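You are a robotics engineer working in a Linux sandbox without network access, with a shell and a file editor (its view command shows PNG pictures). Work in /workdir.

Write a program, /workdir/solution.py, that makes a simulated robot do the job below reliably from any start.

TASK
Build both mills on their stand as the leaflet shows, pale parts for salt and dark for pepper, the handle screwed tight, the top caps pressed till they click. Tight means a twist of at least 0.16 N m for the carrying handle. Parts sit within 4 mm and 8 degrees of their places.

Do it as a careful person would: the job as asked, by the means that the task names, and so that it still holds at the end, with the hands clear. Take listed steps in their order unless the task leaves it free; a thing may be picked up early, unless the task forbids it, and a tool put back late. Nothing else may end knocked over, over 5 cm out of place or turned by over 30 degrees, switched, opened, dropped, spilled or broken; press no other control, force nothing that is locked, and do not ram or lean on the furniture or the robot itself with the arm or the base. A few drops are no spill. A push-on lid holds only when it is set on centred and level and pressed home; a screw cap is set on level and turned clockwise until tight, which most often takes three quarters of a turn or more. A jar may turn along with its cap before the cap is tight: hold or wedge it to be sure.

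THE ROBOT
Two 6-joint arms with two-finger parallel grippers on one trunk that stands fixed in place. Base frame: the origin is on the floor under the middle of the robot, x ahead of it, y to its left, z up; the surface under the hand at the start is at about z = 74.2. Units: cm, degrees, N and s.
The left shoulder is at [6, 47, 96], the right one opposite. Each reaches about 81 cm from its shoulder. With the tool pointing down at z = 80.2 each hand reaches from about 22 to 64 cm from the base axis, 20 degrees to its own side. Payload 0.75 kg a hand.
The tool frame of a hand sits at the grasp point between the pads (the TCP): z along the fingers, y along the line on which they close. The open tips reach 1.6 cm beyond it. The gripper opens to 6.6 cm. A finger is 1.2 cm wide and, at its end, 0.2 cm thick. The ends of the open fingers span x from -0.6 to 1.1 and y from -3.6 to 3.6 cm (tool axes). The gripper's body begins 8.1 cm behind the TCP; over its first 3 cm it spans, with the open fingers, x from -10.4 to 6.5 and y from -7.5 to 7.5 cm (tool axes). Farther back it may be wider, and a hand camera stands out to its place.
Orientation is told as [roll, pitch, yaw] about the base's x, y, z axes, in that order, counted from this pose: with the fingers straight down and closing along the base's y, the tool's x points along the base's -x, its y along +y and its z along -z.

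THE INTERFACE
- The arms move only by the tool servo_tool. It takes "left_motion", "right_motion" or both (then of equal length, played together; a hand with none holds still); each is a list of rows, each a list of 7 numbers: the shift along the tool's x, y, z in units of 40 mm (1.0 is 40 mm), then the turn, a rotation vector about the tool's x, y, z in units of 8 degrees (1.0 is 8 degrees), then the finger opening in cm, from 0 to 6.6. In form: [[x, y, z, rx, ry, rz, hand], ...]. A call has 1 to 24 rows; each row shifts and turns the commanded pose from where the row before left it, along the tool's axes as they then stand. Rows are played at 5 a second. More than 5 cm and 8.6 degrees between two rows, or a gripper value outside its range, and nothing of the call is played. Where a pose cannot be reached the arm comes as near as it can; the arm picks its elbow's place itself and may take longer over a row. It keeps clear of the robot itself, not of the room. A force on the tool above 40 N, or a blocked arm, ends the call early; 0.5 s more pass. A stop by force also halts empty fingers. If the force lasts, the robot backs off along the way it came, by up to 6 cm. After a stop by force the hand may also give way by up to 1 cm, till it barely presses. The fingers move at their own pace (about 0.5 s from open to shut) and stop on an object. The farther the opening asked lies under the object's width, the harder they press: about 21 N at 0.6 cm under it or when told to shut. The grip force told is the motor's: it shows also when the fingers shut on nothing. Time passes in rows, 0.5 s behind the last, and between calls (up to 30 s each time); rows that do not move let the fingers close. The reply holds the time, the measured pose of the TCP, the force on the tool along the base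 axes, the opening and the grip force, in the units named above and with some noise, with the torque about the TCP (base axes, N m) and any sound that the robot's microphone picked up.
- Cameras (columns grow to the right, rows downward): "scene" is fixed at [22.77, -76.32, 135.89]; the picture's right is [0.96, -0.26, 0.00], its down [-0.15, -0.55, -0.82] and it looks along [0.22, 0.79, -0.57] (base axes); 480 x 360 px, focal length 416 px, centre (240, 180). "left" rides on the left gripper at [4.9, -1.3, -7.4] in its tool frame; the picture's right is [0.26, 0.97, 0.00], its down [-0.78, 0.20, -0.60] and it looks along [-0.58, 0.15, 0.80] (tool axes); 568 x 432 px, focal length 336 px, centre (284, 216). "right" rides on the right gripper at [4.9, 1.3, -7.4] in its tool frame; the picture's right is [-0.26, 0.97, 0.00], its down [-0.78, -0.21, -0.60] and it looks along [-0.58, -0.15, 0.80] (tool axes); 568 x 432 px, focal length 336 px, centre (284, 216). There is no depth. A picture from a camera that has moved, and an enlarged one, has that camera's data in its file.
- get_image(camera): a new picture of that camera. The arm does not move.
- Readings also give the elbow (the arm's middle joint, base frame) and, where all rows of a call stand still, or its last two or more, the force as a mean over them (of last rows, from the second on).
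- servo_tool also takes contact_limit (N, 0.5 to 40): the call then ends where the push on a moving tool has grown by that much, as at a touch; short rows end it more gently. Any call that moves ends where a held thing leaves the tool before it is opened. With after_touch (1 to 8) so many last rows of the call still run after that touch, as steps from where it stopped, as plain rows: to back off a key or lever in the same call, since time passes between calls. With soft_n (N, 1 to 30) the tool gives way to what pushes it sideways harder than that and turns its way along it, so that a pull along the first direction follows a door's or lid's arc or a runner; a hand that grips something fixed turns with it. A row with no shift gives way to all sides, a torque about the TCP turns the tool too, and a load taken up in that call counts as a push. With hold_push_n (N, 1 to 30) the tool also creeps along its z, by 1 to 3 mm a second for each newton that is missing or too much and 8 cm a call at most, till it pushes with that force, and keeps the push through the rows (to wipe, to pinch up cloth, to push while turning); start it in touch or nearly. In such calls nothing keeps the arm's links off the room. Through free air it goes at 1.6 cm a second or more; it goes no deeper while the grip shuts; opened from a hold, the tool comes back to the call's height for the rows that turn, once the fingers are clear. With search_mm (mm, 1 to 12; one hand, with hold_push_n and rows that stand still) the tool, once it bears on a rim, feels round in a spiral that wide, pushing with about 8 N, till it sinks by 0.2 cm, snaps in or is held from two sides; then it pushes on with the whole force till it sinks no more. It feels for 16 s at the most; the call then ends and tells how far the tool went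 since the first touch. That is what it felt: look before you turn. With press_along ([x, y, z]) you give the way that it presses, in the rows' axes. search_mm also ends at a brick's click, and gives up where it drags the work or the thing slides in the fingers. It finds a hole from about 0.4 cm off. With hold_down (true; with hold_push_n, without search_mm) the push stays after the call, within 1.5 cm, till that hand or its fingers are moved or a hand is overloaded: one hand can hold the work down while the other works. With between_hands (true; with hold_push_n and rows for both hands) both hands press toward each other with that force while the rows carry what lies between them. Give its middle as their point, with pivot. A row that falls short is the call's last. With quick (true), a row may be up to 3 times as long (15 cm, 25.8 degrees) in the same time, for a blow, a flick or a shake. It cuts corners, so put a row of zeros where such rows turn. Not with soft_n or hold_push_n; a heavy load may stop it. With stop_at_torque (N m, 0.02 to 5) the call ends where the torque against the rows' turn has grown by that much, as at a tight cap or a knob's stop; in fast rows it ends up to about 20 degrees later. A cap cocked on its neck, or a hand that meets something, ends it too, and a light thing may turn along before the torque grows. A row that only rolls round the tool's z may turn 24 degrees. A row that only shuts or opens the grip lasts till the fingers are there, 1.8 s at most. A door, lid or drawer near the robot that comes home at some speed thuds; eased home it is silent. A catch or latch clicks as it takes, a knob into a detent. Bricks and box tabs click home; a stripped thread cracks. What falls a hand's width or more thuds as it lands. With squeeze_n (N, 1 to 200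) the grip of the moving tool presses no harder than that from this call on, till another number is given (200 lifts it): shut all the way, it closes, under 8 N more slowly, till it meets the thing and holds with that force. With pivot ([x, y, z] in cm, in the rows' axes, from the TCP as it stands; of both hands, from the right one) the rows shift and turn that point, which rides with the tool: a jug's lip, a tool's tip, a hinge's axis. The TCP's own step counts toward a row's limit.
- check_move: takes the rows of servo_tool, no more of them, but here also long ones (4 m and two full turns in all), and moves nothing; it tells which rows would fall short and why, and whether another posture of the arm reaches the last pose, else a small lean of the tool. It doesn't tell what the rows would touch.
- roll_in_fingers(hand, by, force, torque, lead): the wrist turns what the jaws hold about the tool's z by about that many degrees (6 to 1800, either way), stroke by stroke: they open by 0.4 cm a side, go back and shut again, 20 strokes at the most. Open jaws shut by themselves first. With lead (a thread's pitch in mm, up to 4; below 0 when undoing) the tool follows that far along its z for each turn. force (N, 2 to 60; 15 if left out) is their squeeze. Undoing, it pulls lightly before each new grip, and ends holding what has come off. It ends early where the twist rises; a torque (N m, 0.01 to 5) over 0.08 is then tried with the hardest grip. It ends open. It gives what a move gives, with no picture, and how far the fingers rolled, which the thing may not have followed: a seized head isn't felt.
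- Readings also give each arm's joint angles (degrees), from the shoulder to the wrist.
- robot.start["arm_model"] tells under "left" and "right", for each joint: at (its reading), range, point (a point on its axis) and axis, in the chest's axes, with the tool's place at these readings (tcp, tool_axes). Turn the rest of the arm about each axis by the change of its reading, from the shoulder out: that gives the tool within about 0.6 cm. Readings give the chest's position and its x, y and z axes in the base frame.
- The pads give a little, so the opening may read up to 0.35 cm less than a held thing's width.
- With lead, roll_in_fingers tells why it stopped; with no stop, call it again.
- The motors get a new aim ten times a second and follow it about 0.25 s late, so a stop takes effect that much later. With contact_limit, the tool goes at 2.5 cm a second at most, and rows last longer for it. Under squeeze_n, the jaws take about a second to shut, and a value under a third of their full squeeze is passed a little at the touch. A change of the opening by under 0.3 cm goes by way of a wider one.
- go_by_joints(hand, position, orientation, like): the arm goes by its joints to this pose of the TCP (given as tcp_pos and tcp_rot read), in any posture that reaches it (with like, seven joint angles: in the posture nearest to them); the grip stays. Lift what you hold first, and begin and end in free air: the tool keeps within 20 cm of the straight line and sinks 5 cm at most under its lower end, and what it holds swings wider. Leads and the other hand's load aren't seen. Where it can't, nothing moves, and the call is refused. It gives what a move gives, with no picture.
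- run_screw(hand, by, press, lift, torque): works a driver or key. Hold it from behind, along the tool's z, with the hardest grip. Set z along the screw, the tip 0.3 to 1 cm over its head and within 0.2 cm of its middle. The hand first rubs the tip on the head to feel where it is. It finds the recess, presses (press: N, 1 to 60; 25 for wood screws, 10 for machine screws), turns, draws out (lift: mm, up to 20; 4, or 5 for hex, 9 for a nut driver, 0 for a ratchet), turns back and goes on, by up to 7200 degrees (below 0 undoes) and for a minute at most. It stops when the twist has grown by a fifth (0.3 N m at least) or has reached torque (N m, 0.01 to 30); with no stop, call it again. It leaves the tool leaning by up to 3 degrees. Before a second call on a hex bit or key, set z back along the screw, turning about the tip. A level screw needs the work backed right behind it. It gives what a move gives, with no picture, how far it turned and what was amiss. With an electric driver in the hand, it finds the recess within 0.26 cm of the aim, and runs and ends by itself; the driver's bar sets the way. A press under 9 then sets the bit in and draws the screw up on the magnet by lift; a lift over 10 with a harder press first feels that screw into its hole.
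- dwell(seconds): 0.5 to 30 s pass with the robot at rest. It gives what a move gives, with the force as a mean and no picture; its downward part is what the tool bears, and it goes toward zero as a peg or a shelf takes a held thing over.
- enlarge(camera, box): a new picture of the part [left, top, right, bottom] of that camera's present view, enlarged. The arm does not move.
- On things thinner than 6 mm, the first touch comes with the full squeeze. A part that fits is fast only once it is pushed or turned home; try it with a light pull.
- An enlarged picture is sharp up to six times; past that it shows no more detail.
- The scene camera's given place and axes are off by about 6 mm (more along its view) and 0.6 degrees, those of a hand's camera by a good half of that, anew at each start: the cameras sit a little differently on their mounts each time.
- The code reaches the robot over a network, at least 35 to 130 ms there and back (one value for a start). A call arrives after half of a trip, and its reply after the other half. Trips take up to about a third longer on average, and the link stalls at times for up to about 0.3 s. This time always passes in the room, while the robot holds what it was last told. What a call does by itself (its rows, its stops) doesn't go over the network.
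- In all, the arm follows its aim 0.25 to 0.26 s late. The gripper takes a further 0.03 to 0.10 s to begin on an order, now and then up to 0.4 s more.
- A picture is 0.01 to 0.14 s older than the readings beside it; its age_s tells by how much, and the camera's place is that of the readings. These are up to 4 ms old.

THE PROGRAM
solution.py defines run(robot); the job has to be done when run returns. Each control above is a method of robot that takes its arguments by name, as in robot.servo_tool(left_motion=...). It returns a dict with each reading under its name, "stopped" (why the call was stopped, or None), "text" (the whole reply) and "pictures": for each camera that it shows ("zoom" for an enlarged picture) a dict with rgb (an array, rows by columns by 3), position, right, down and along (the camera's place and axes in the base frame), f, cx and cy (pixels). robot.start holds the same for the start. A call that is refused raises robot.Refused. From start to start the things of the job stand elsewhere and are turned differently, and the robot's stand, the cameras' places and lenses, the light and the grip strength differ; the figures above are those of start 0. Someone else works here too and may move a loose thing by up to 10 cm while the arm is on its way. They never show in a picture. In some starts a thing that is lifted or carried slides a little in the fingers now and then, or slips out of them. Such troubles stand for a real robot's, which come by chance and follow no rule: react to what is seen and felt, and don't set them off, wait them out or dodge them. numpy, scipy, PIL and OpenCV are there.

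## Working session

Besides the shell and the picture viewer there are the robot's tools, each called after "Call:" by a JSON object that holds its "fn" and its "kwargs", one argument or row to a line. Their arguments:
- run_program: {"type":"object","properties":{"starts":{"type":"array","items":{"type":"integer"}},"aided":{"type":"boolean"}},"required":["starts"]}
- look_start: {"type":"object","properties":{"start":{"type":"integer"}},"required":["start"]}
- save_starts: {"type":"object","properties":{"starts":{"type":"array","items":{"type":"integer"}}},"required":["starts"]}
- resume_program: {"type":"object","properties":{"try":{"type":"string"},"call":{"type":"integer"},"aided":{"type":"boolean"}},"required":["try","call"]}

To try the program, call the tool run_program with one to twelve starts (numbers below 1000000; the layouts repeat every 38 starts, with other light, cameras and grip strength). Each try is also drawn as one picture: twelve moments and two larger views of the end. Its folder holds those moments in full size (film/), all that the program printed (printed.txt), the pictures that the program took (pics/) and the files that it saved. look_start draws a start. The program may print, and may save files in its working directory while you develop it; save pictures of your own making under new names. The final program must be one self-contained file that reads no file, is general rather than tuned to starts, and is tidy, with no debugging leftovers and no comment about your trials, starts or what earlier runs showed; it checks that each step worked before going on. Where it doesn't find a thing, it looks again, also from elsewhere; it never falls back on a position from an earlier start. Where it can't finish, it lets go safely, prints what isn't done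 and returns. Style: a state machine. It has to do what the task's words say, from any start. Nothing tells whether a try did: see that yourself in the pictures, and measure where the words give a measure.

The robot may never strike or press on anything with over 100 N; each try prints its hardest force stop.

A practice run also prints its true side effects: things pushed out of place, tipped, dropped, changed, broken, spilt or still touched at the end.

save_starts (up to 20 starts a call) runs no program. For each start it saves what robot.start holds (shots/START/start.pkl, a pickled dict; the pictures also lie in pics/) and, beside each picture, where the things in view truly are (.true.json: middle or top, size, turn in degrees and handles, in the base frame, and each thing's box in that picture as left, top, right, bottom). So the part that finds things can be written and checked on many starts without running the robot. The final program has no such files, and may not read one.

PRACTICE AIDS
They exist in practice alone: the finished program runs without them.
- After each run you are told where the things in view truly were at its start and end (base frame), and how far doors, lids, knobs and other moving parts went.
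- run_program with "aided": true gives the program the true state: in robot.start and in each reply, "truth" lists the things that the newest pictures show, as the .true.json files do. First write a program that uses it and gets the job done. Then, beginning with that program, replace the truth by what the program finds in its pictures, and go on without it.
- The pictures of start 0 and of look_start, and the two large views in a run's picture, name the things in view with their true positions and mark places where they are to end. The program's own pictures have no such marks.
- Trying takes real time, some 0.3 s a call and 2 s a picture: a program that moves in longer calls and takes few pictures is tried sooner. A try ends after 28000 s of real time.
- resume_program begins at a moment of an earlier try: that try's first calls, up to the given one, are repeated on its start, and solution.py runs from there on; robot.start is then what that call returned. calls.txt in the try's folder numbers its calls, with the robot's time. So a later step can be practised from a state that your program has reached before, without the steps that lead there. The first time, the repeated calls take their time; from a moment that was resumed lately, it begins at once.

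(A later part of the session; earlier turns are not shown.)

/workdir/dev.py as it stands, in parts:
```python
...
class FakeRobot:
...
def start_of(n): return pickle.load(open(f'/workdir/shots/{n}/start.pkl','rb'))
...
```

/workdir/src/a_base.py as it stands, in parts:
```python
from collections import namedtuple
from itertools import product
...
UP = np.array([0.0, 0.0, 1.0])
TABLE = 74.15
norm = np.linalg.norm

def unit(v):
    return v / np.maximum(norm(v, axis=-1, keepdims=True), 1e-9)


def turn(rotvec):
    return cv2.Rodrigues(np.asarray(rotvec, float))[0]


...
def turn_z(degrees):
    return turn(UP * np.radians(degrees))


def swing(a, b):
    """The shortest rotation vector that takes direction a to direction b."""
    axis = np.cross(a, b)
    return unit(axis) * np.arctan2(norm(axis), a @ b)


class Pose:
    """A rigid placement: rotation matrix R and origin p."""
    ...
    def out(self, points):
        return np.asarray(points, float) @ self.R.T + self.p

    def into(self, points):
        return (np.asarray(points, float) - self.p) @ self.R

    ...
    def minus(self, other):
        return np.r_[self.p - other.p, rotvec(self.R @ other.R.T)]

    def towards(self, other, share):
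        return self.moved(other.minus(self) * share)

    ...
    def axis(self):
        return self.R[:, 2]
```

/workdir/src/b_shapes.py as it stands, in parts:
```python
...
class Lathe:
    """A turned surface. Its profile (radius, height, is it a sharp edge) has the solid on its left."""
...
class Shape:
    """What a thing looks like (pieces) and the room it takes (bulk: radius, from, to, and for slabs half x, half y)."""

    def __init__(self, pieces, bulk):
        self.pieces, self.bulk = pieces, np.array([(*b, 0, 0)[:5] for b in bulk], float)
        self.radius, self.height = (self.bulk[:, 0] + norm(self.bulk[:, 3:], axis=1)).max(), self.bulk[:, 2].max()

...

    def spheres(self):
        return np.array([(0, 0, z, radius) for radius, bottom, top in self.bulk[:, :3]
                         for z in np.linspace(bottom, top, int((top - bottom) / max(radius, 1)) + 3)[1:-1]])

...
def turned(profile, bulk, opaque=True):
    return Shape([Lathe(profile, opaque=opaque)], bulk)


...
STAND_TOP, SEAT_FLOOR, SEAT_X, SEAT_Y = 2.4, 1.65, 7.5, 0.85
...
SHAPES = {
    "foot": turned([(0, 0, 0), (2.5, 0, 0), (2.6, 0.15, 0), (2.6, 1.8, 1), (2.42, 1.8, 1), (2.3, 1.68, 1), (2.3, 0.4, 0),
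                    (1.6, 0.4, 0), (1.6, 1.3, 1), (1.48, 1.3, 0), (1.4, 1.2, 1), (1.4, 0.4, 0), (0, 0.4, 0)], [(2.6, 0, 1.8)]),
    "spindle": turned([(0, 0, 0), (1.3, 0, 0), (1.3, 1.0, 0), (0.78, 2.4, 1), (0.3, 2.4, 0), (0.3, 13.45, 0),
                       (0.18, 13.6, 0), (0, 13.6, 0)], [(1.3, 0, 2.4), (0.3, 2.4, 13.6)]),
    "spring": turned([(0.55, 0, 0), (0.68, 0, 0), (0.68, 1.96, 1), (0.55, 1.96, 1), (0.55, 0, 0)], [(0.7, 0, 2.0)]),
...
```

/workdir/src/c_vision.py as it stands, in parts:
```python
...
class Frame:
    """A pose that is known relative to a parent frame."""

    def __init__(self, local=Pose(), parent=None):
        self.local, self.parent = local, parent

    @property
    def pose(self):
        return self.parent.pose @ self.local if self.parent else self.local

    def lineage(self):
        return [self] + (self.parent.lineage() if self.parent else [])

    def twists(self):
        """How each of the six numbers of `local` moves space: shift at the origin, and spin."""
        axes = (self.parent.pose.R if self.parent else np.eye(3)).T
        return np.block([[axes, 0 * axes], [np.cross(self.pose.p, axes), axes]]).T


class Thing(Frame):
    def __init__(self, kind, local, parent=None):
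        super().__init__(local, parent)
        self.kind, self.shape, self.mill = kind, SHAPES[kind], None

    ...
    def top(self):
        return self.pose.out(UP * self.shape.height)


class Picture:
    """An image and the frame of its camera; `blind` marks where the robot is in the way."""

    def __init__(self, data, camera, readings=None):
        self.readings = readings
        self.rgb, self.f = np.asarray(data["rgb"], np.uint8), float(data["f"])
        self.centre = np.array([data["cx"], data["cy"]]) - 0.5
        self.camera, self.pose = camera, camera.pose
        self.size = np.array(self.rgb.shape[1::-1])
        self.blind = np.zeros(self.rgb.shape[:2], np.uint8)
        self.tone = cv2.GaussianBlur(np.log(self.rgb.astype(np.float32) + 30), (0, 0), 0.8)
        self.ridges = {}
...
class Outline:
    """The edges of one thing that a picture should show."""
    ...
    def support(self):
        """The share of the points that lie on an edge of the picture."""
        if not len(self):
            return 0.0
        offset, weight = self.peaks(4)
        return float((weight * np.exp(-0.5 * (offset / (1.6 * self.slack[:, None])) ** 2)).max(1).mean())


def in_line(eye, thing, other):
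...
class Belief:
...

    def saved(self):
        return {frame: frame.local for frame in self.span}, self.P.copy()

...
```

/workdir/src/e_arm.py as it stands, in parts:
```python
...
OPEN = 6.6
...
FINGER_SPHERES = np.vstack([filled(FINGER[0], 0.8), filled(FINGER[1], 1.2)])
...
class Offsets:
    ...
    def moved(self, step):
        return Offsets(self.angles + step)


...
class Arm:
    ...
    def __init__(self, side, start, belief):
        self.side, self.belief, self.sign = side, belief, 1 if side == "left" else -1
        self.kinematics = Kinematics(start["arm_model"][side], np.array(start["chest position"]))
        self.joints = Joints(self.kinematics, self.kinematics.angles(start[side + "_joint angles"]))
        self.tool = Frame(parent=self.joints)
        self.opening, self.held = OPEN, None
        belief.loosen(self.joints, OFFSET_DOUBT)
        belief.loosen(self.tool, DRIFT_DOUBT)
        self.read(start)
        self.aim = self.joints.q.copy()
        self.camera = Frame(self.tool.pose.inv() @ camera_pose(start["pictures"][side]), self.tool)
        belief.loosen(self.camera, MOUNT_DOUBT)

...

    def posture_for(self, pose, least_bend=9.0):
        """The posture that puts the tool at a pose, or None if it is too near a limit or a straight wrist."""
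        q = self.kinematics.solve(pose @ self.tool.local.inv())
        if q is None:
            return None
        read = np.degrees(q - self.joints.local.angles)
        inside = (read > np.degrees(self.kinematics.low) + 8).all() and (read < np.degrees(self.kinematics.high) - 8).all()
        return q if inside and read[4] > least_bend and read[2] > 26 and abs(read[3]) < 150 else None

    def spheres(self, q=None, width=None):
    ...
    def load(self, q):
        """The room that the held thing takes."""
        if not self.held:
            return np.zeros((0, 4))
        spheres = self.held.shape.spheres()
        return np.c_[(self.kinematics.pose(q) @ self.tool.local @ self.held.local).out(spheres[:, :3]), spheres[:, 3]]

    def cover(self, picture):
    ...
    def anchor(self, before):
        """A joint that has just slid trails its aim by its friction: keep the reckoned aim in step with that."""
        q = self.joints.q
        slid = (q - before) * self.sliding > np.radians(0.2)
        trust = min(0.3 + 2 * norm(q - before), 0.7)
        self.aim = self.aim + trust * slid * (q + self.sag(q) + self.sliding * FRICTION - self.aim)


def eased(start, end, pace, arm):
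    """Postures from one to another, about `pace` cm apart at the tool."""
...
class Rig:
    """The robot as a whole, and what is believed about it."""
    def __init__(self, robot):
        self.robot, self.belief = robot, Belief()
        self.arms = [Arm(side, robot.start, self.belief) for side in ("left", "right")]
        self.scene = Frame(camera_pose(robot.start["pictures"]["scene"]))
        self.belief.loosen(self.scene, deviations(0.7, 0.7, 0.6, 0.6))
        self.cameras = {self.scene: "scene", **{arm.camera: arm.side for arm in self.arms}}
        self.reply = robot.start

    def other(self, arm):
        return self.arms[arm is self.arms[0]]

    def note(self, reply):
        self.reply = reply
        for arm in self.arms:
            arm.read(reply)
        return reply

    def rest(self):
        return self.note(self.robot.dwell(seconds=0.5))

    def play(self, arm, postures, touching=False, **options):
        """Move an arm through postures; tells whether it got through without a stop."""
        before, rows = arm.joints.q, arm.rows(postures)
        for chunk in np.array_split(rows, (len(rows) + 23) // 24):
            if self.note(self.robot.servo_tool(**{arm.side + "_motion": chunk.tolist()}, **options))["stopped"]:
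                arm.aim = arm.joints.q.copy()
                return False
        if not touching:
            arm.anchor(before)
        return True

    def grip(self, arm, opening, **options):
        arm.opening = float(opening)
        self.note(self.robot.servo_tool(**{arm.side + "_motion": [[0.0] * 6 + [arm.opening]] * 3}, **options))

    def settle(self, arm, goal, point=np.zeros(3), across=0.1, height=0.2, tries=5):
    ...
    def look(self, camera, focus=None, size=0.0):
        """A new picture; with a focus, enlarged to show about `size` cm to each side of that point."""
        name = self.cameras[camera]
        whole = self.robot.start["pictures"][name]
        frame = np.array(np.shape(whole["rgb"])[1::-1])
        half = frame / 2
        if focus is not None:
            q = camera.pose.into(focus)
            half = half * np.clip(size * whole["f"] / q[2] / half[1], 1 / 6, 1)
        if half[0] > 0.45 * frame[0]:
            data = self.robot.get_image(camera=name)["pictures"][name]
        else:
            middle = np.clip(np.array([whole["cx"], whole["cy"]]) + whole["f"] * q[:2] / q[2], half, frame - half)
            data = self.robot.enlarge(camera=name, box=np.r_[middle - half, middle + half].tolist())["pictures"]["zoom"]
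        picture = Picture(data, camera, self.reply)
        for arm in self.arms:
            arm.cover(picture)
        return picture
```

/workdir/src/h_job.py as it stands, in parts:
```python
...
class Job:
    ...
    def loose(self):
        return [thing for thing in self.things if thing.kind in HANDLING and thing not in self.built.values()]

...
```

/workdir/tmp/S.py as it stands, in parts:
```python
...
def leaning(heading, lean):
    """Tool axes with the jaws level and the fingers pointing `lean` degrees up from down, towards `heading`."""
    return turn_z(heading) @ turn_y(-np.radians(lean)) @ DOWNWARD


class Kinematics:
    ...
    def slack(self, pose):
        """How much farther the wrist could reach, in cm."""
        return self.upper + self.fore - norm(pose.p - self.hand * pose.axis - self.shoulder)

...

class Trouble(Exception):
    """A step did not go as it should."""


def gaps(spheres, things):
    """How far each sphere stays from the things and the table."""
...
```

```bash
cd /workdir && mkdir -p old && cp -r src old/src3 && python3 - <<'E'
def sub(p,*pairs):
    s=open(p).read()
    for a,b in pairs:
        assert s.count(a)==1,(p,a,s.count(a)); s=s.replace(a,b)
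    open(p,'w').write(s)
sub('src/a_base.py',("from collections import namedtuple","from collections import Counter, namedtuple"))
sub('src/b_shapes.py',
("""    def __init__(self, pieces, bulk):
        self.pieces, self.bulk = pieces, np.array([(*b, 0, 0)[:5] for b in bulk], float)
""","""    def __init__(self, pieces, bulk, clarity=1.0):
        self.pieces, self.bulk, self.clarity = pieces, np.array([(*b, 0, 0)[:5] for b in bulk], float), clarity
"""),
("""    def spheres(self):
""","""    def width_at(self, height):
        return 2 * max(radius for radius, bottom, top in self.bulk[:, :3] if bottom <= height <= top)

    def spheres(self):
"""),
("return Shape([Lathe(profile, opaque=opaque)], bulk)","return Shape([Lathe(profile, opaque=opaque)], bulk, 1.0 if opaque else 0.75)"))
sub('src/c_vision.py',
("self.kind, self.shape, self.mill = kind, SHAPES[kind], None","self.kind, self.shape, self.shade = kind, SHAPES[kind], 0.0"),
("""        return self.pose.out(UP * self.shape.height)

""","""        return self.pose.out(UP * self.shape.height)

    @property
    def tilt(self):
        return np.degrees(np.arccos(np.clip(self.pose.axis[2], -1, 1)))

    def distance(self, points):
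        return self.shape.distance(self.pose.into(points))

    def spheres(self, pose=None):
        spheres = self.shape.spheres()
        return np.c_[(pose or self.pose).out(spheres[:, :3]), spheres[:, 3]]

"""),
("""        return float((weight * np.exp(-0.5 * (offset / (1.6 * self.slack[:, None])) ** 2)).max(1).mean())

""","""        hits = (weight * np.exp(-0.5 * (offset / (1.6 * self.slack[:, None])) ** 2)).max(1)
        return float(hits.mean()) / self.thing.shape.clarity


def support(pictures, things, others=(), unseen=0.0):
    \"\"\"The same share for several things and pictures; `unseen` if they show hardly anything of them.\"\"\"
    outlines = [Outline(picture, thing, others) for picture in pictures for thing in things]
    weights = np.array([len(outline) / (len(outline) + 40) for outline in outlines])
    return float(weights @ [outline.support() for outline in outlines] / weights.sum()) if weights.sum() > 0.25 else unseen

"""),
("""    def saved(self):
""","""    def forget(self, frame):
        gone = self.span.pop(frame)
        self.P = np.delete(np.delete(self.P, gone, 0), gone, 1)
        self.span = {other: slice(6 * k, 6 * k + 6) for k, other in enumerate(self.span)}

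    def saved(self):
"""))
sub('src/e_arm.py',
('''    def posture_for(self, pose, least_bend=9.0):
        """The posture that puts the tool at a pose, or None if it is too near a limit or a straight wrist."""''',
'''    def posture_for(self, pose, margin=9.0):
        """The posture that puts the tool at a pose, or None if it is within `margin` degrees of a limit or a straight joint."""'''),
("""        inside = (read > np.degrees(self.kinematics.low) + 8).all() and (read < np.degrees(self.kinematics.high) - 8).all()
        return q if inside and read[4] > least_bend and read[2] > 26 and abs(read[3]) < 150 else None
""","""        room = np.r_[read - np.degrees(self.kinematics.low), np.degrees(self.kinematics.high) - read,
                     read[4], read[2] - 17, (170 - abs(read[3])) / 2]
        return q if room.min() > margin else None
"""),
("""        if not self.held:
            return np.zeros((0, 4))
        spheres = self.held.shape.spheres()
        return np.c_[(self.kinematics.pose(q) @ self.tool.local @ self.held.local).out(spheres[:, :3]), spheres[:, 3]]
""","""        return self.held.spheres(self.kinematics.pose(q) @ self.tool.local @ self.held.local) if self.held else np.zeros((0, 4))
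"""),
("""        self.reply = robot.start

""","""        self.lenses, self.reply, self.heard = robot.start["pictures"], robot.start, ""

    def call(self, control, **arguments):
        try:
            reply = getattr(self.robot, control)(**arguments)
        except self.robot.Refused as refusal:
            raise Trouble(f"{control} was refused: {refusal}") from refusal
        self.heard += str(reply.get("heard") or "")
        return reply

"""),
("""    def rest(self):
        return self.note(self.robot.dwell(seconds=0.5))""","""    def rest(self, seconds=0.5):
        return self.note(self.call("dwell", seconds=seconds))"""),
("""        \"\"\"Move an arm through postures; tells whether it got through without a stop.\"\"\"""","""        \"\"\"Move an arm through postures.\"\"\""""),
("def play(self, arm, postures, touching=False, **options):","def play(self, arm, postures, touching=False):"),
("""            if self.note(self.robot.servo_tool(**{arm.side + "_motion": chunk.tolist()}, **options))["stopped"]:
                arm.aim = arm.joints.q.copy()
                return False
        if not touching:
            arm.anchor(before)
        return True

    def grip(self, arm, opening, **options):
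        arm.opening = float(opening)
        self.note(self.robot.servo_tool(**{arm.side + "_motion": [[0.0] * 6 + [arm.opening]] * 3}, **options))
""","""            self.servo(arm, chunk.tolist())
        if not touching:
            arm.anchor(before)

    def servo(self, arm, rows):
        stopped = self.note(self.call("servo_tool", **{arm.side + "_motion": rows}))["stopped"]
        if stopped:
            arm.aim = arm.joints.q.copy()
            raise Trouble(stopped)
        if arm.held and not arm.holds():
            raise Trouble(f"the {arm.held.kind} slipped out")

    def grip(self, arm, opening):
        arm.opening = float(opening)
        self.servo(arm, [[0.0] * 6 + [arm.opening]] * 3)
"""),
("self.opening, self.held = OPEN, None","self.opening, self.held, self.held_width = OPEN, None, 0.0"),
("""    @property
    def posture(self):""","""    def holds(self):
        return self.held is not None and self.width > 0.6 * self.held_width

    @property
    def posture(self):"""),
('whole = self.robot.start["pictures"][name]','whole = self.lenses[name]'),
('self.robot.get_image(camera=name)','self.call("get_image", camera=name)'),
('self.robot.enlarge(camera=name, box','self.call("enlarge", camera=name, box'))
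sub('src/a_base.py',("""def unit(v):""",'''class Trouble(Exception):
    """A step did not go as it should."""


def unit(v):'''))
E
cat > src/f_plan.py <<'E'


# --------------------------------------------------------------------------------------
# Planning grips and ways
# --------------------------------------------------------------------------------------

FINGERTIP, PAD = np.array([1.0, 0.0, 1.6]), np.array([0.3, 0.0, -0.6])
FINGERS = 2 * len(FINGER_SPHERES)
TALLEST = 17.3


class Surroundings:
    """Strange things may stand round the kit: only the room over a slope that rises from its rim counts as free."""

    OUTWARD = np.array([turn_z(degrees)[:2, 0] for degrees in range(-90, 91, 15)])

    def __init__(self, places=()):
        self.places = np.reshape(places, (-1, 2))

    def distance(self, points):
        height = points[:, 2] - TABLE
        if not len(self.places):
            return height - TALLEST
        beyond = (points[:, :2] @ self.OUTWARD.T - (self.places @ self.OUTWARD.T).max(0)).max(1) - 4.5
        return np.max([0.6 * height - 0.8 * beyond, height - 13, self.places[:, 0].min() - 3 - points[:, 0]], axis=0)


def gaps(spheres, things):
    """How far each sphere stays from the things and the table."""
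    flat = spheres.reshape(-1, 4)
    distance = flat[:, 2] - TABLE
    near = distance - flat[:, 3] < TALLEST + 7
    distance[near] = np.min([distance[near]] + [thing.distance(flat[near, :3]) for thing in things], axis=0)
    return (distance - flat[:, 3]).reshape(spheres.shape[:-1])


def arm_gap(spheres, others):
    """The least distance between two sets of spheres."""
    return (cdist(spheres[:, :3], others[:, :3]) - spheres[:, 3:] - others[:, 3]).min()


def sight_line(focus, eye):
    return np.c_[focus + np.arange(3, norm(eye - focus), 1.5)[:, None] * unit(eye - focus), 0 * np.arange(3, norm(eye - focus), 1.5)]


def bearing(vector):
    return np.degrees(np.arctan2(vector[1], vector[0]))


def lifted(pose, height):
    return pose.moved(UP * height)


def backed(pose, distance):
    return pose.moved(-distance * pose.axis)


def hold(lean, contact, height, depth):
    """The tool in a part's frame: its point `contact` is `height` above the part's base and `depth` beyond its axis."""
    R = leaning(0, lean)
    return Pose(np.array([depth, 0, height]) - R @ contact, R)


def awkwardness(postures, arm):
    """What speaks against working finely in these postures."""
    read = np.degrees(np.array(postures) - arm.joints.local.angles)
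    return (np.maximum(20 - read[:, 4].min(), 0) / 8) ** 2 + (np.maximum(45 - read[:, 2].min(), 0) / 12) ** 2 \
        + (np.abs(read[:, 3]).max() / 130) ** 2


def rate(arm, poses, things, touched, width):
    """The cost of taking the tool through poses, where the fingers may come close to `touched`; inf if it cannot."""
    postures = []
    for pose in poses:
        postures.append(arm.posture_for(pose))
        if postures[-1] is None:
            return np.inf
    spheres = np.array([arm.spheres(q, width) for q in postures])
    body = gaps(spheres[:, FINGERS:], things).min()
    if body < 0.35:
        return np.inf
    fingers = gaps(spheres[:, :FINGERS], [thing for thing in things if thing not in touched]).min()
    if fingers < 0.1:
        return np.inf
    return awkwardness(postures, arm) + 1.5 * max(2.2 - body, 0) ** 2 + 2 * max(0.8 - fingers, 0) ** 2


def best_turn(arm, base, poses_at, things, touched, width):
    """The cheapest way to stand round a thing's axis: its cost, and the thing's frame turned that way."""
    ahead = bearing(base.R.T @ (0.3 * unit(base.p - arm.kinematics.shoulder) - UP))
    best = (np.inf, base)
    for change in sorted(range(-100, 101, 10), key=abs):
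        frame, cost = base @ Pose(R=turn_z(ahead + change)), (change / 70) ** 2
        if cost < best[0]:
            best = min(best, (cost + rate(arm, poses_at(frame), things, touched, width), frame), key=lambda pair: pair[0])
    return best


def sweep(arm, point, grip, things, width):
    """The widest range of headings through which the tool can turn a thing that stands at a point."""
    headings = bearing(point - arm.kinematics.shoulder) + np.arange(-55, 56, 5)
    free = np.array([h for h in headings if rate(arm, [Pose(point + UP * z, turn_z(h)) @ grip for z in (0, 4)], things, [], width) < 2.5])
    widest = max(np.split(free, np.flatnonzero(np.diff(free) > 6) + 1), key=len)
    return (widest[0], widest[-1]) if len(widest) else (0.0, 0.0)


def line(arm, goal, pace=0.8):
    """Postures along the straight way to a pose."""
    start = arm.tool.pose
    count = int(max(norm(goal.p - start.p), np.degrees(norm(goal.minus(start)[3:])) / 3) / pace) + 1
    postures = [arm.posture_for(start.towards(goal, (k + 1) / count), 1.0) for k in range(count)]
    if any(q is None for q in postures):
        raise Trouble("a straight move is out of reach")
    return postures


def raised(arm, q, height):
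    """The posture with the tool lifted to a height, drawn in and leaned as far as that takes."""
    pose = arm.kinematics.pose(q)
    if pose.p[2] >= height:
        return q
    inward = unit((arm.kinematics.shoulder - pose.p) * [1, 1, 0])
    for pull, dip in sorted(product(range(0, 16, 2), (0, 10, 20, 30)), key=lambda pair: pair[0] + 0.3 * pair[1]):
        step = np.r_[UP * (height - pose.p[2]) + pull * inward, np.radians(dip) * np.cross(inward, UP)]
        higher = arm.posture_for(pose.moved(step), 5.0)
        if higher is not None:
            return higher
    return q


def route(arm, goal, things, other, pace=2.6):
    """Postures to the goal on the lowest way that keeps clear; None if there is none."""
    start, best = arm.posture, (-0.9, None)
    width = max(arm.width, arm.opening)
    lowest = min(arm.kinematics.pose(q).p[2] for q in (start, goal))
    for height in np.arange(lowest, TABLE + 48, 3.0):
        stops = [start, raised(arm, start, height), raised(arm, goal, height), goal]
        legs = [(a, b) for a, b in zip(stops, stops[1:]) if a is not b]
        fine = [start] + [q for a, b in legs for q in eased(a, b, 1.5, arm)]
        spheres = np.array([np.vstack([arm.spheres(q, width), arm.load(q)]) for q in fine])
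        clear = np.minimum(gaps(spheres, things).min(1), [arm_gap(s, other) - 2 for s in spheres])
        gone = np.r_[0, np.cumsum(norm(np.diff(spheres[:, 0, :3], axis=0), axis=1))]
        wanted = np.minimum(np.minimum(clear[0] + 0.15 * gone, clear[-1] + 0.15 * (gone[-1] - gone)) - 0.3, 2.0)
        spare = (clear - wanted).min()
        if spare > best[0] and clear.min() > min(clear[0], clear[-1], 0.9) - 0.3:
            best = (spare, [q for a, b in legs for q in eased(a, b, pace, arm) + [b]][:-1])
        if spare >= 0:
            break
    return best[1]


def viewing(arm, focus, heading, slope, distance):
    """The tool's pose that has the hand's camera look down at a point, clear of the fingers."""
    R = leaning(heading - 9 * arm.sign * np.cos(np.radians(slope)), 64 - slope)
    sight = turn_z(heading) @ [np.cos(np.radians(slope)), 0, -np.sin(np.radians(slope))]
    return Pose(focus - distance * sight - R @ arm.camera.local.p, R)
E
cat > src/h_kit.py <<'E'


# --------------------------------------------------------------------------------------
# The kit: what goes where, and how it is best taken there
# --------------------------------------------------------------------------------------

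Handling = namedtuple("Handling", "seat contact heights depth gates")
Gate = namedtuple("Gate", "kind height play")
Step = namedtuple("Step", "kind mill")
Goal = namedtuple("Goal", "point rise near step")
Plan = namedtuple("Plan", "cost part goal arm grip facing")

# seat: the part's base above the stand's underside; contact, heights, depth: where the fingers take it;
# gates: the narrow places that its base passes on the way down.
ROD_TIP = SHAPES["spindle"].height
HANDLING = {
    "handle": Handling(STAND_TOP, PAD, (15.0,), 0.0, [Gate("stand", 4.0, 0.1)]),
    "foot": Handling(SEAT_FLOOR, FINGERTIP, (0.75,), 0.1, [Gate("stand", STAND_TOP, 0.1)]),
    "spindle": Handling(2.05, FINGERTIP, (10.0, 7.0), 0.4, [Gate("foot", 1.3, 0.1)]),
    "spring": Handling(4.4, FINGERTIP, (0.4, 0.8), 0.1, [Gate("spindle", ROD_TIP, 0.1)]),
    "ring": Handling(2.05, FINGERTIP, (1.5,), 0.1, [Gate("spindle", ROD_TIP, 0.5), Gate("foot", 1.8, 0.1)]),
    "barrel": Handling(3.45, FINGERTIP, (4.2,), 0.3, [Gate("spindle", ROD_TIP, 0.5), Gate("ring", 2.8, 0.1)]),
    "collar": Handling(9.85, FINGERTIP, (0.65,), 0.1, [Gate("spindle", ROD_TIP, 0.1), Gate("barrel", 7.0, 0.1)]),
    "head": Handling(11.45, FINGERTIP, (0.6,), 0.2, [Gate("spindle", ROD_TIP, 0.1)]),
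    "cap": Handling(14.65, FINGERTIP, (0.4,), 0.1, [Gate("spindle", ROD_TIP, 0.1)]),
}
MILLS = {"salt": -SEAT_X, "pepper": SEAT_X, None: 0.0}
STEPS = [Step("handle", None)] + [Step(kind, mill) for kind in list(HANDLING)[1:] for mill in ("salt", "pepper")]
PALE_OR_DARK = ("spindle", "ring", "head")
EASY = 5.0


def grip_width(kind):
    return SHAPES[kind].width_at(HANDLING[kind].heights[0] + 0.3)


def opening_for(kind):
    return min(grip_width(kind) + 2.2, OPEN)


def lift_for(part):
    return 3.2 + 1.5 * (part.pose.p[2] > TABLE + 0.3)


class Kit:
    """Where the stand, the rack and the parts are, and which steps are left."""

    def __init__(self):
        self.stand, self.racks, self.loose, self.built = Thing("stand", Pose()), [], [], {}
        self.todo, self.surroundings = list(STEPS), Surroundings()

    @property
    def things(self):
        return [self.stand, *self.racks, *self.built.values(), *self.loose]

    def mill(self, step):
        return [self.stand] + [thing for done, thing in self.built.items() if done.mill == step.mill]

    def seat(self, step):
        return self.stand.pose.out([MILLS[step.mill], SEAT_Y, HANDLING[step.kind].seat])

    def gate_point(self, step, gate):
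        if gate.kind == "stand":
            return self.stand.pose.out([MILLS[step.mill], SEAT_Y, gate.height])
        return self.built[Step(gate.kind, step.mill)].pose.out(UP * gate.height)

    def seat_goal(self, step):
        first = self.gate_point(step, HANDLING[step.kind].gates[0])
        return Goal(self.seat(step), first[2] + 1.5 - self.seat(step)[2], self.mill(step), step)

    def is_seated(self, part, step):
        off = part.pose.p - self.seat(step)
        return norm(off[:2]) < 0.6 and -0.45 < off[2] < 0.3 and part.tilt < 6

    def is_threaded(self, part, step):
        """Whether a part is past the first narrow place on the way to its seat."""
        off = part.pose.p - self.gate_point(step, HANDLING[step.kind].gates[0])
        return norm(off[:2]) < 2.0 and off[2] < -0.28 and part.tilt < 35

    def part_for(self, step):
        parts = [thing for thing in self.loose if thing.kind == step.kind]
        needed = sum(other.kind == step.kind for other in self.todo) if step.kind in PALE_OR_DARK else 1
        if len(parts) < needed:
            return None
        if step.kind in PALE_OR_DARK:
            return (max if step.mill == "salt" else min)(parts, key=lambda part: part.shade)
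        mirror = self.stand.pose.out([-MILLS[step.mill], SEAT_Y, 0])
        return min(parts, key=lambda part: norm((part.pose.p - self.seat(step))[:2]) - norm((part.pose.p - mirror)[:2]))

    def mount(self, part):
        self.loose.remove(part)
        self.built[self.todo.pop(0)] = part

    def after_step(self):
        """The kit as it will be after the next step."""
        later, step = copy(self), self.todo[0]
        later.loose = [thing for thing in self.loose if thing is not self.part_for(step)]
        later.built, later.todo = {**self.built, step: Thing(step.kind, Pose(self.seat(step)))}, self.todo[1:]
        return later

    def obstacles(self, *ignored):
        return [thing for thing in self.things if thing not in ignored] + [self.surroundings]

    def taking(self, arm, part, grip):
        """The cost of picking a part up with a grip, and its frame turned to suit the arm."""
        def poses(frame):
            return [frame @ grip, backed(frame @ grip, 3), backed(frame @ grip, 6.5), lifted(frame @ grip, lift_for(part) + 0.5)]
        base = Pose(part.pose.p, turn(swing(UP, part.pose.axis) * (part.tilt > 4)))
        near = [part] + (self.mill(self.todo[0]) if part.parent else [])
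        return best_turn(arm, base, poses, self.obstacles(), near, opening_for(part.kind))

    def placing(self, arm, part, grip, goal):
        """The cost of setting it down at a goal, and its frame there."""
        def poses(frame):
            return [frame @ grip, lifted(frame @ grip, goal.rise / 2), lifted(frame @ grip, goal.rise + 0.5), backed(frame @ grip, 4)]
        if goal.step == STEPS[0]:
            low, high = sweep(arm, goal.point, grip, self.obstacles(part), opening_for(part.kind))
            return (110 - (high - low)) / 15 if high - low > 35 else np.inf, Pose(goal.point, turn_z((low + high) / 2))
        return best_turn(arm, Pose(goal.point), poses, self.obstacles(part), goal.near, opening_for(part.kind))

    def plan(self, arms, part, goals, enough=0.0):
        """The cheapest way to take a part to one of the goals, or the first that costs less than `enough`."""
        handling, best = HANDLING[part.kind], Plan(np.inf, part, None, None, None, None)
        for lean, height, arm in product(sorted(range(10, 86, 5), key=lambda a: abs(a - 35)), handling.heights, arms):
            grip = hold(lean, handling.contact, height, handling.depth)
            taking, frame = self.taking(arm, part, grip)
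            for goal in goals:
                across = arm.sign * (goal.point[1] - self.stand.pose.p[1]) < -3
                cost = taking + abs(lean - 35) / 100 + 1.5 * across + 0.3 * (height != handling.heights[0])
                cost += self.placing(arm, part, grip, goal)[0] if cost < best.cost else 0
                if cost < best.cost:
                    best = Plan(cost, part, goal, arm, grip, frame.R)
            if best.cost < enough:
                break
        return best

    def plan_step(self, arms, enough=0.0):
        return self.plan(arms, self.part_for(self.todo[0]), [self.seat_goal(self.todo[0])], enough)

    def free_spots(self, part, count=4):
        """Goals on bare table between the robot and the stand, the roomiest first."""
        middle = self.stand.pose.p
        near = self.surroundings.places[:, 0].min() + 1
        spots = np.array([(x, middle[1] + y, TABLE) for x in np.arange(near, middle[0] - 6) for y in np.arange(-18, 19)])
        room = np.min([thing.distance(spots + UP) for thing in self.obstacles(part)[:-1]], axis=0) - part.shape.radius
        worth, goals = np.minimum(room, 5) + np.minimum(middle[0] - spots[:, 0], 14) / 5, []
        while len(goals) < count and (worth * (room > 1.2)).max() > 0:
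            spot = spots[(worth * (room > 1.2)).argmax()]
            goals.append(Goal(spot, 3.0, [], None))
            worth[norm(spots - spot, axis=1) < 6] = 0
        return goals

    def errands(self, arms):
        """Parts that will be hard to mount from where they are, each with the step before which it is best moved."""
        errands, kits = {}, [self]
        while kits[-1].todo:
            kit = kits[-1]
            part = kit.part_for(kit.todo[0])
            direct = kit.plan_step(arms, EASY).cost if part else 0
            if direct > EASY:
                costs = [earlier.plan(arms, part, earlier.free_spots(part, 2), 1.0).cost - 0.05 * k for k, earlier in enumerate(kits)]
                if min(costs) < direct - 2:
                    errands[part] = kits[int(np.argmin(costs))].todo[0]
            kits.append(kit.after_step())
        return errands
E
sed -i 's/^from collections import Counter, namedtuple/from collections import Counter, namedtuple\nfrom copy import copy/' src/a_base.py; mv src/h_job.py old/h_job3.py
cat > t25.py <<'E'
from dev import *
import time
L={**pickle.load(open('tmp/lay0.pkl','rb')),**pickle.load(open('tmp/lay1.pkl','rb'))}
def kit_of(n):
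    k=Kit()
    for kind,p,R,name in L[n]:
        t=Thing(kind,Pose(p,R if kind in('stand','rack') else None)); t.shade=-p[1] if 0 else (1 if 'salt' in name else 0 if 'pepper' in name else p[1])
        if kind=='stand': k.stand=t
        elif kind=='rack': k.racks=[t]
        else: k.loose.append(t)
    k.surroundings=Surroundings([t.pose.p[:2] for t in k.things]); return k
if __name__=='__main__':
  for n in eval(sys.argv[1]):
    rig=Rig(FakeRobot(start_of(n))); k=k0=kit_of(n); out=[]; t0=time.time()
    while k.todo:
        s=k.todo[0]; part=k.part_for(s)
        if part:
            p=k.plan_step(rig.arms,3)
            if p.cost>3.5: out.append('%s%s(%.0f,%.0f)=%.0f'%(s.kind,(s.mill or ' ')[0],*part.pose.p[:2],p.cost))
        k=k.after_step()
    t1=time.time(); e=k0.errands(rig.arms) if len(sys.argv)>2 else {}
    print(n,*out,'|',*['%s(%.0f,%.0f)@%s'%(p.kind,*p.pose.p[:2],s.kind+(s.mill or ' ')[0]) for p,s in e.items()],'%.0f %.0fs'%(t1-t0,time.time()-t1),flush=True)
E
(python3 t25.py 'range(0,38,2)' > tmp/a.txt 2>&1 & python3 t25.py 'range(1,38,2)' > tmp/b.txt 2>&1; wait); cat tmp/a.txt tmp/b.txt | sort -n
```

```text
0 | 1 0s
1 | 1 0s
2 ringp(31,22)=inf | 1 0s
3 springs(65,-11)=inf | 1 0s
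4 spindlep(59,5)=8 | 2 0s
5 | 1 0s
6 | 1 0s
7 rings(64,16)=6 capp(54,11)=inf | 2 0s
8 | 1 0s
9 spindlep(63,4)=5 | 2 0s
10 | 1 0s
11 | 2 0s
12 spindles(66,-0)=inf capp(57,-13)=inf | 2 0s
13 | 1 0s
14 | 1 0s
15 capp(34,22)=inf | 2 0s
16 caps(57,17)=4 | 2 0s
17 spindlep(63,1)=inf | 2 0s
18 springs(67,16)=inf | 1 0s
19 capp(56,-13)=inf | 2 0s
20 handle (63,-1)=4 spindlep(62,5)=inf | 2 0s
21 | 1 0s
22 handle (63,1)=5 | 2 0s
23 spindlep(63,8)=5 | 2 0s
24 | 2 0s
25 | 1 0s
26 springs(34,-23)=4 | 2 0s
27 | 1 0s
28 springp(57,-9)=inf | 1 0s
29 spindles(66,-0)=inf capp(36,24)=inf | 2 0s
30 springp(63,-28)=inf | 2 0s
31 spindles(61,-4)=5 | 2 0s
32 springp(65,-35)=4 | 2 0s
33 capp(70,-5)=inf | 2 0s
34 springs(64,5)=inf | 1 0s
35 spindlep(62,-3)=5 | 2 0s
36 capp(35,24)=inf | 2 0s
37 capp(57,6)=inf | 2 0s
```

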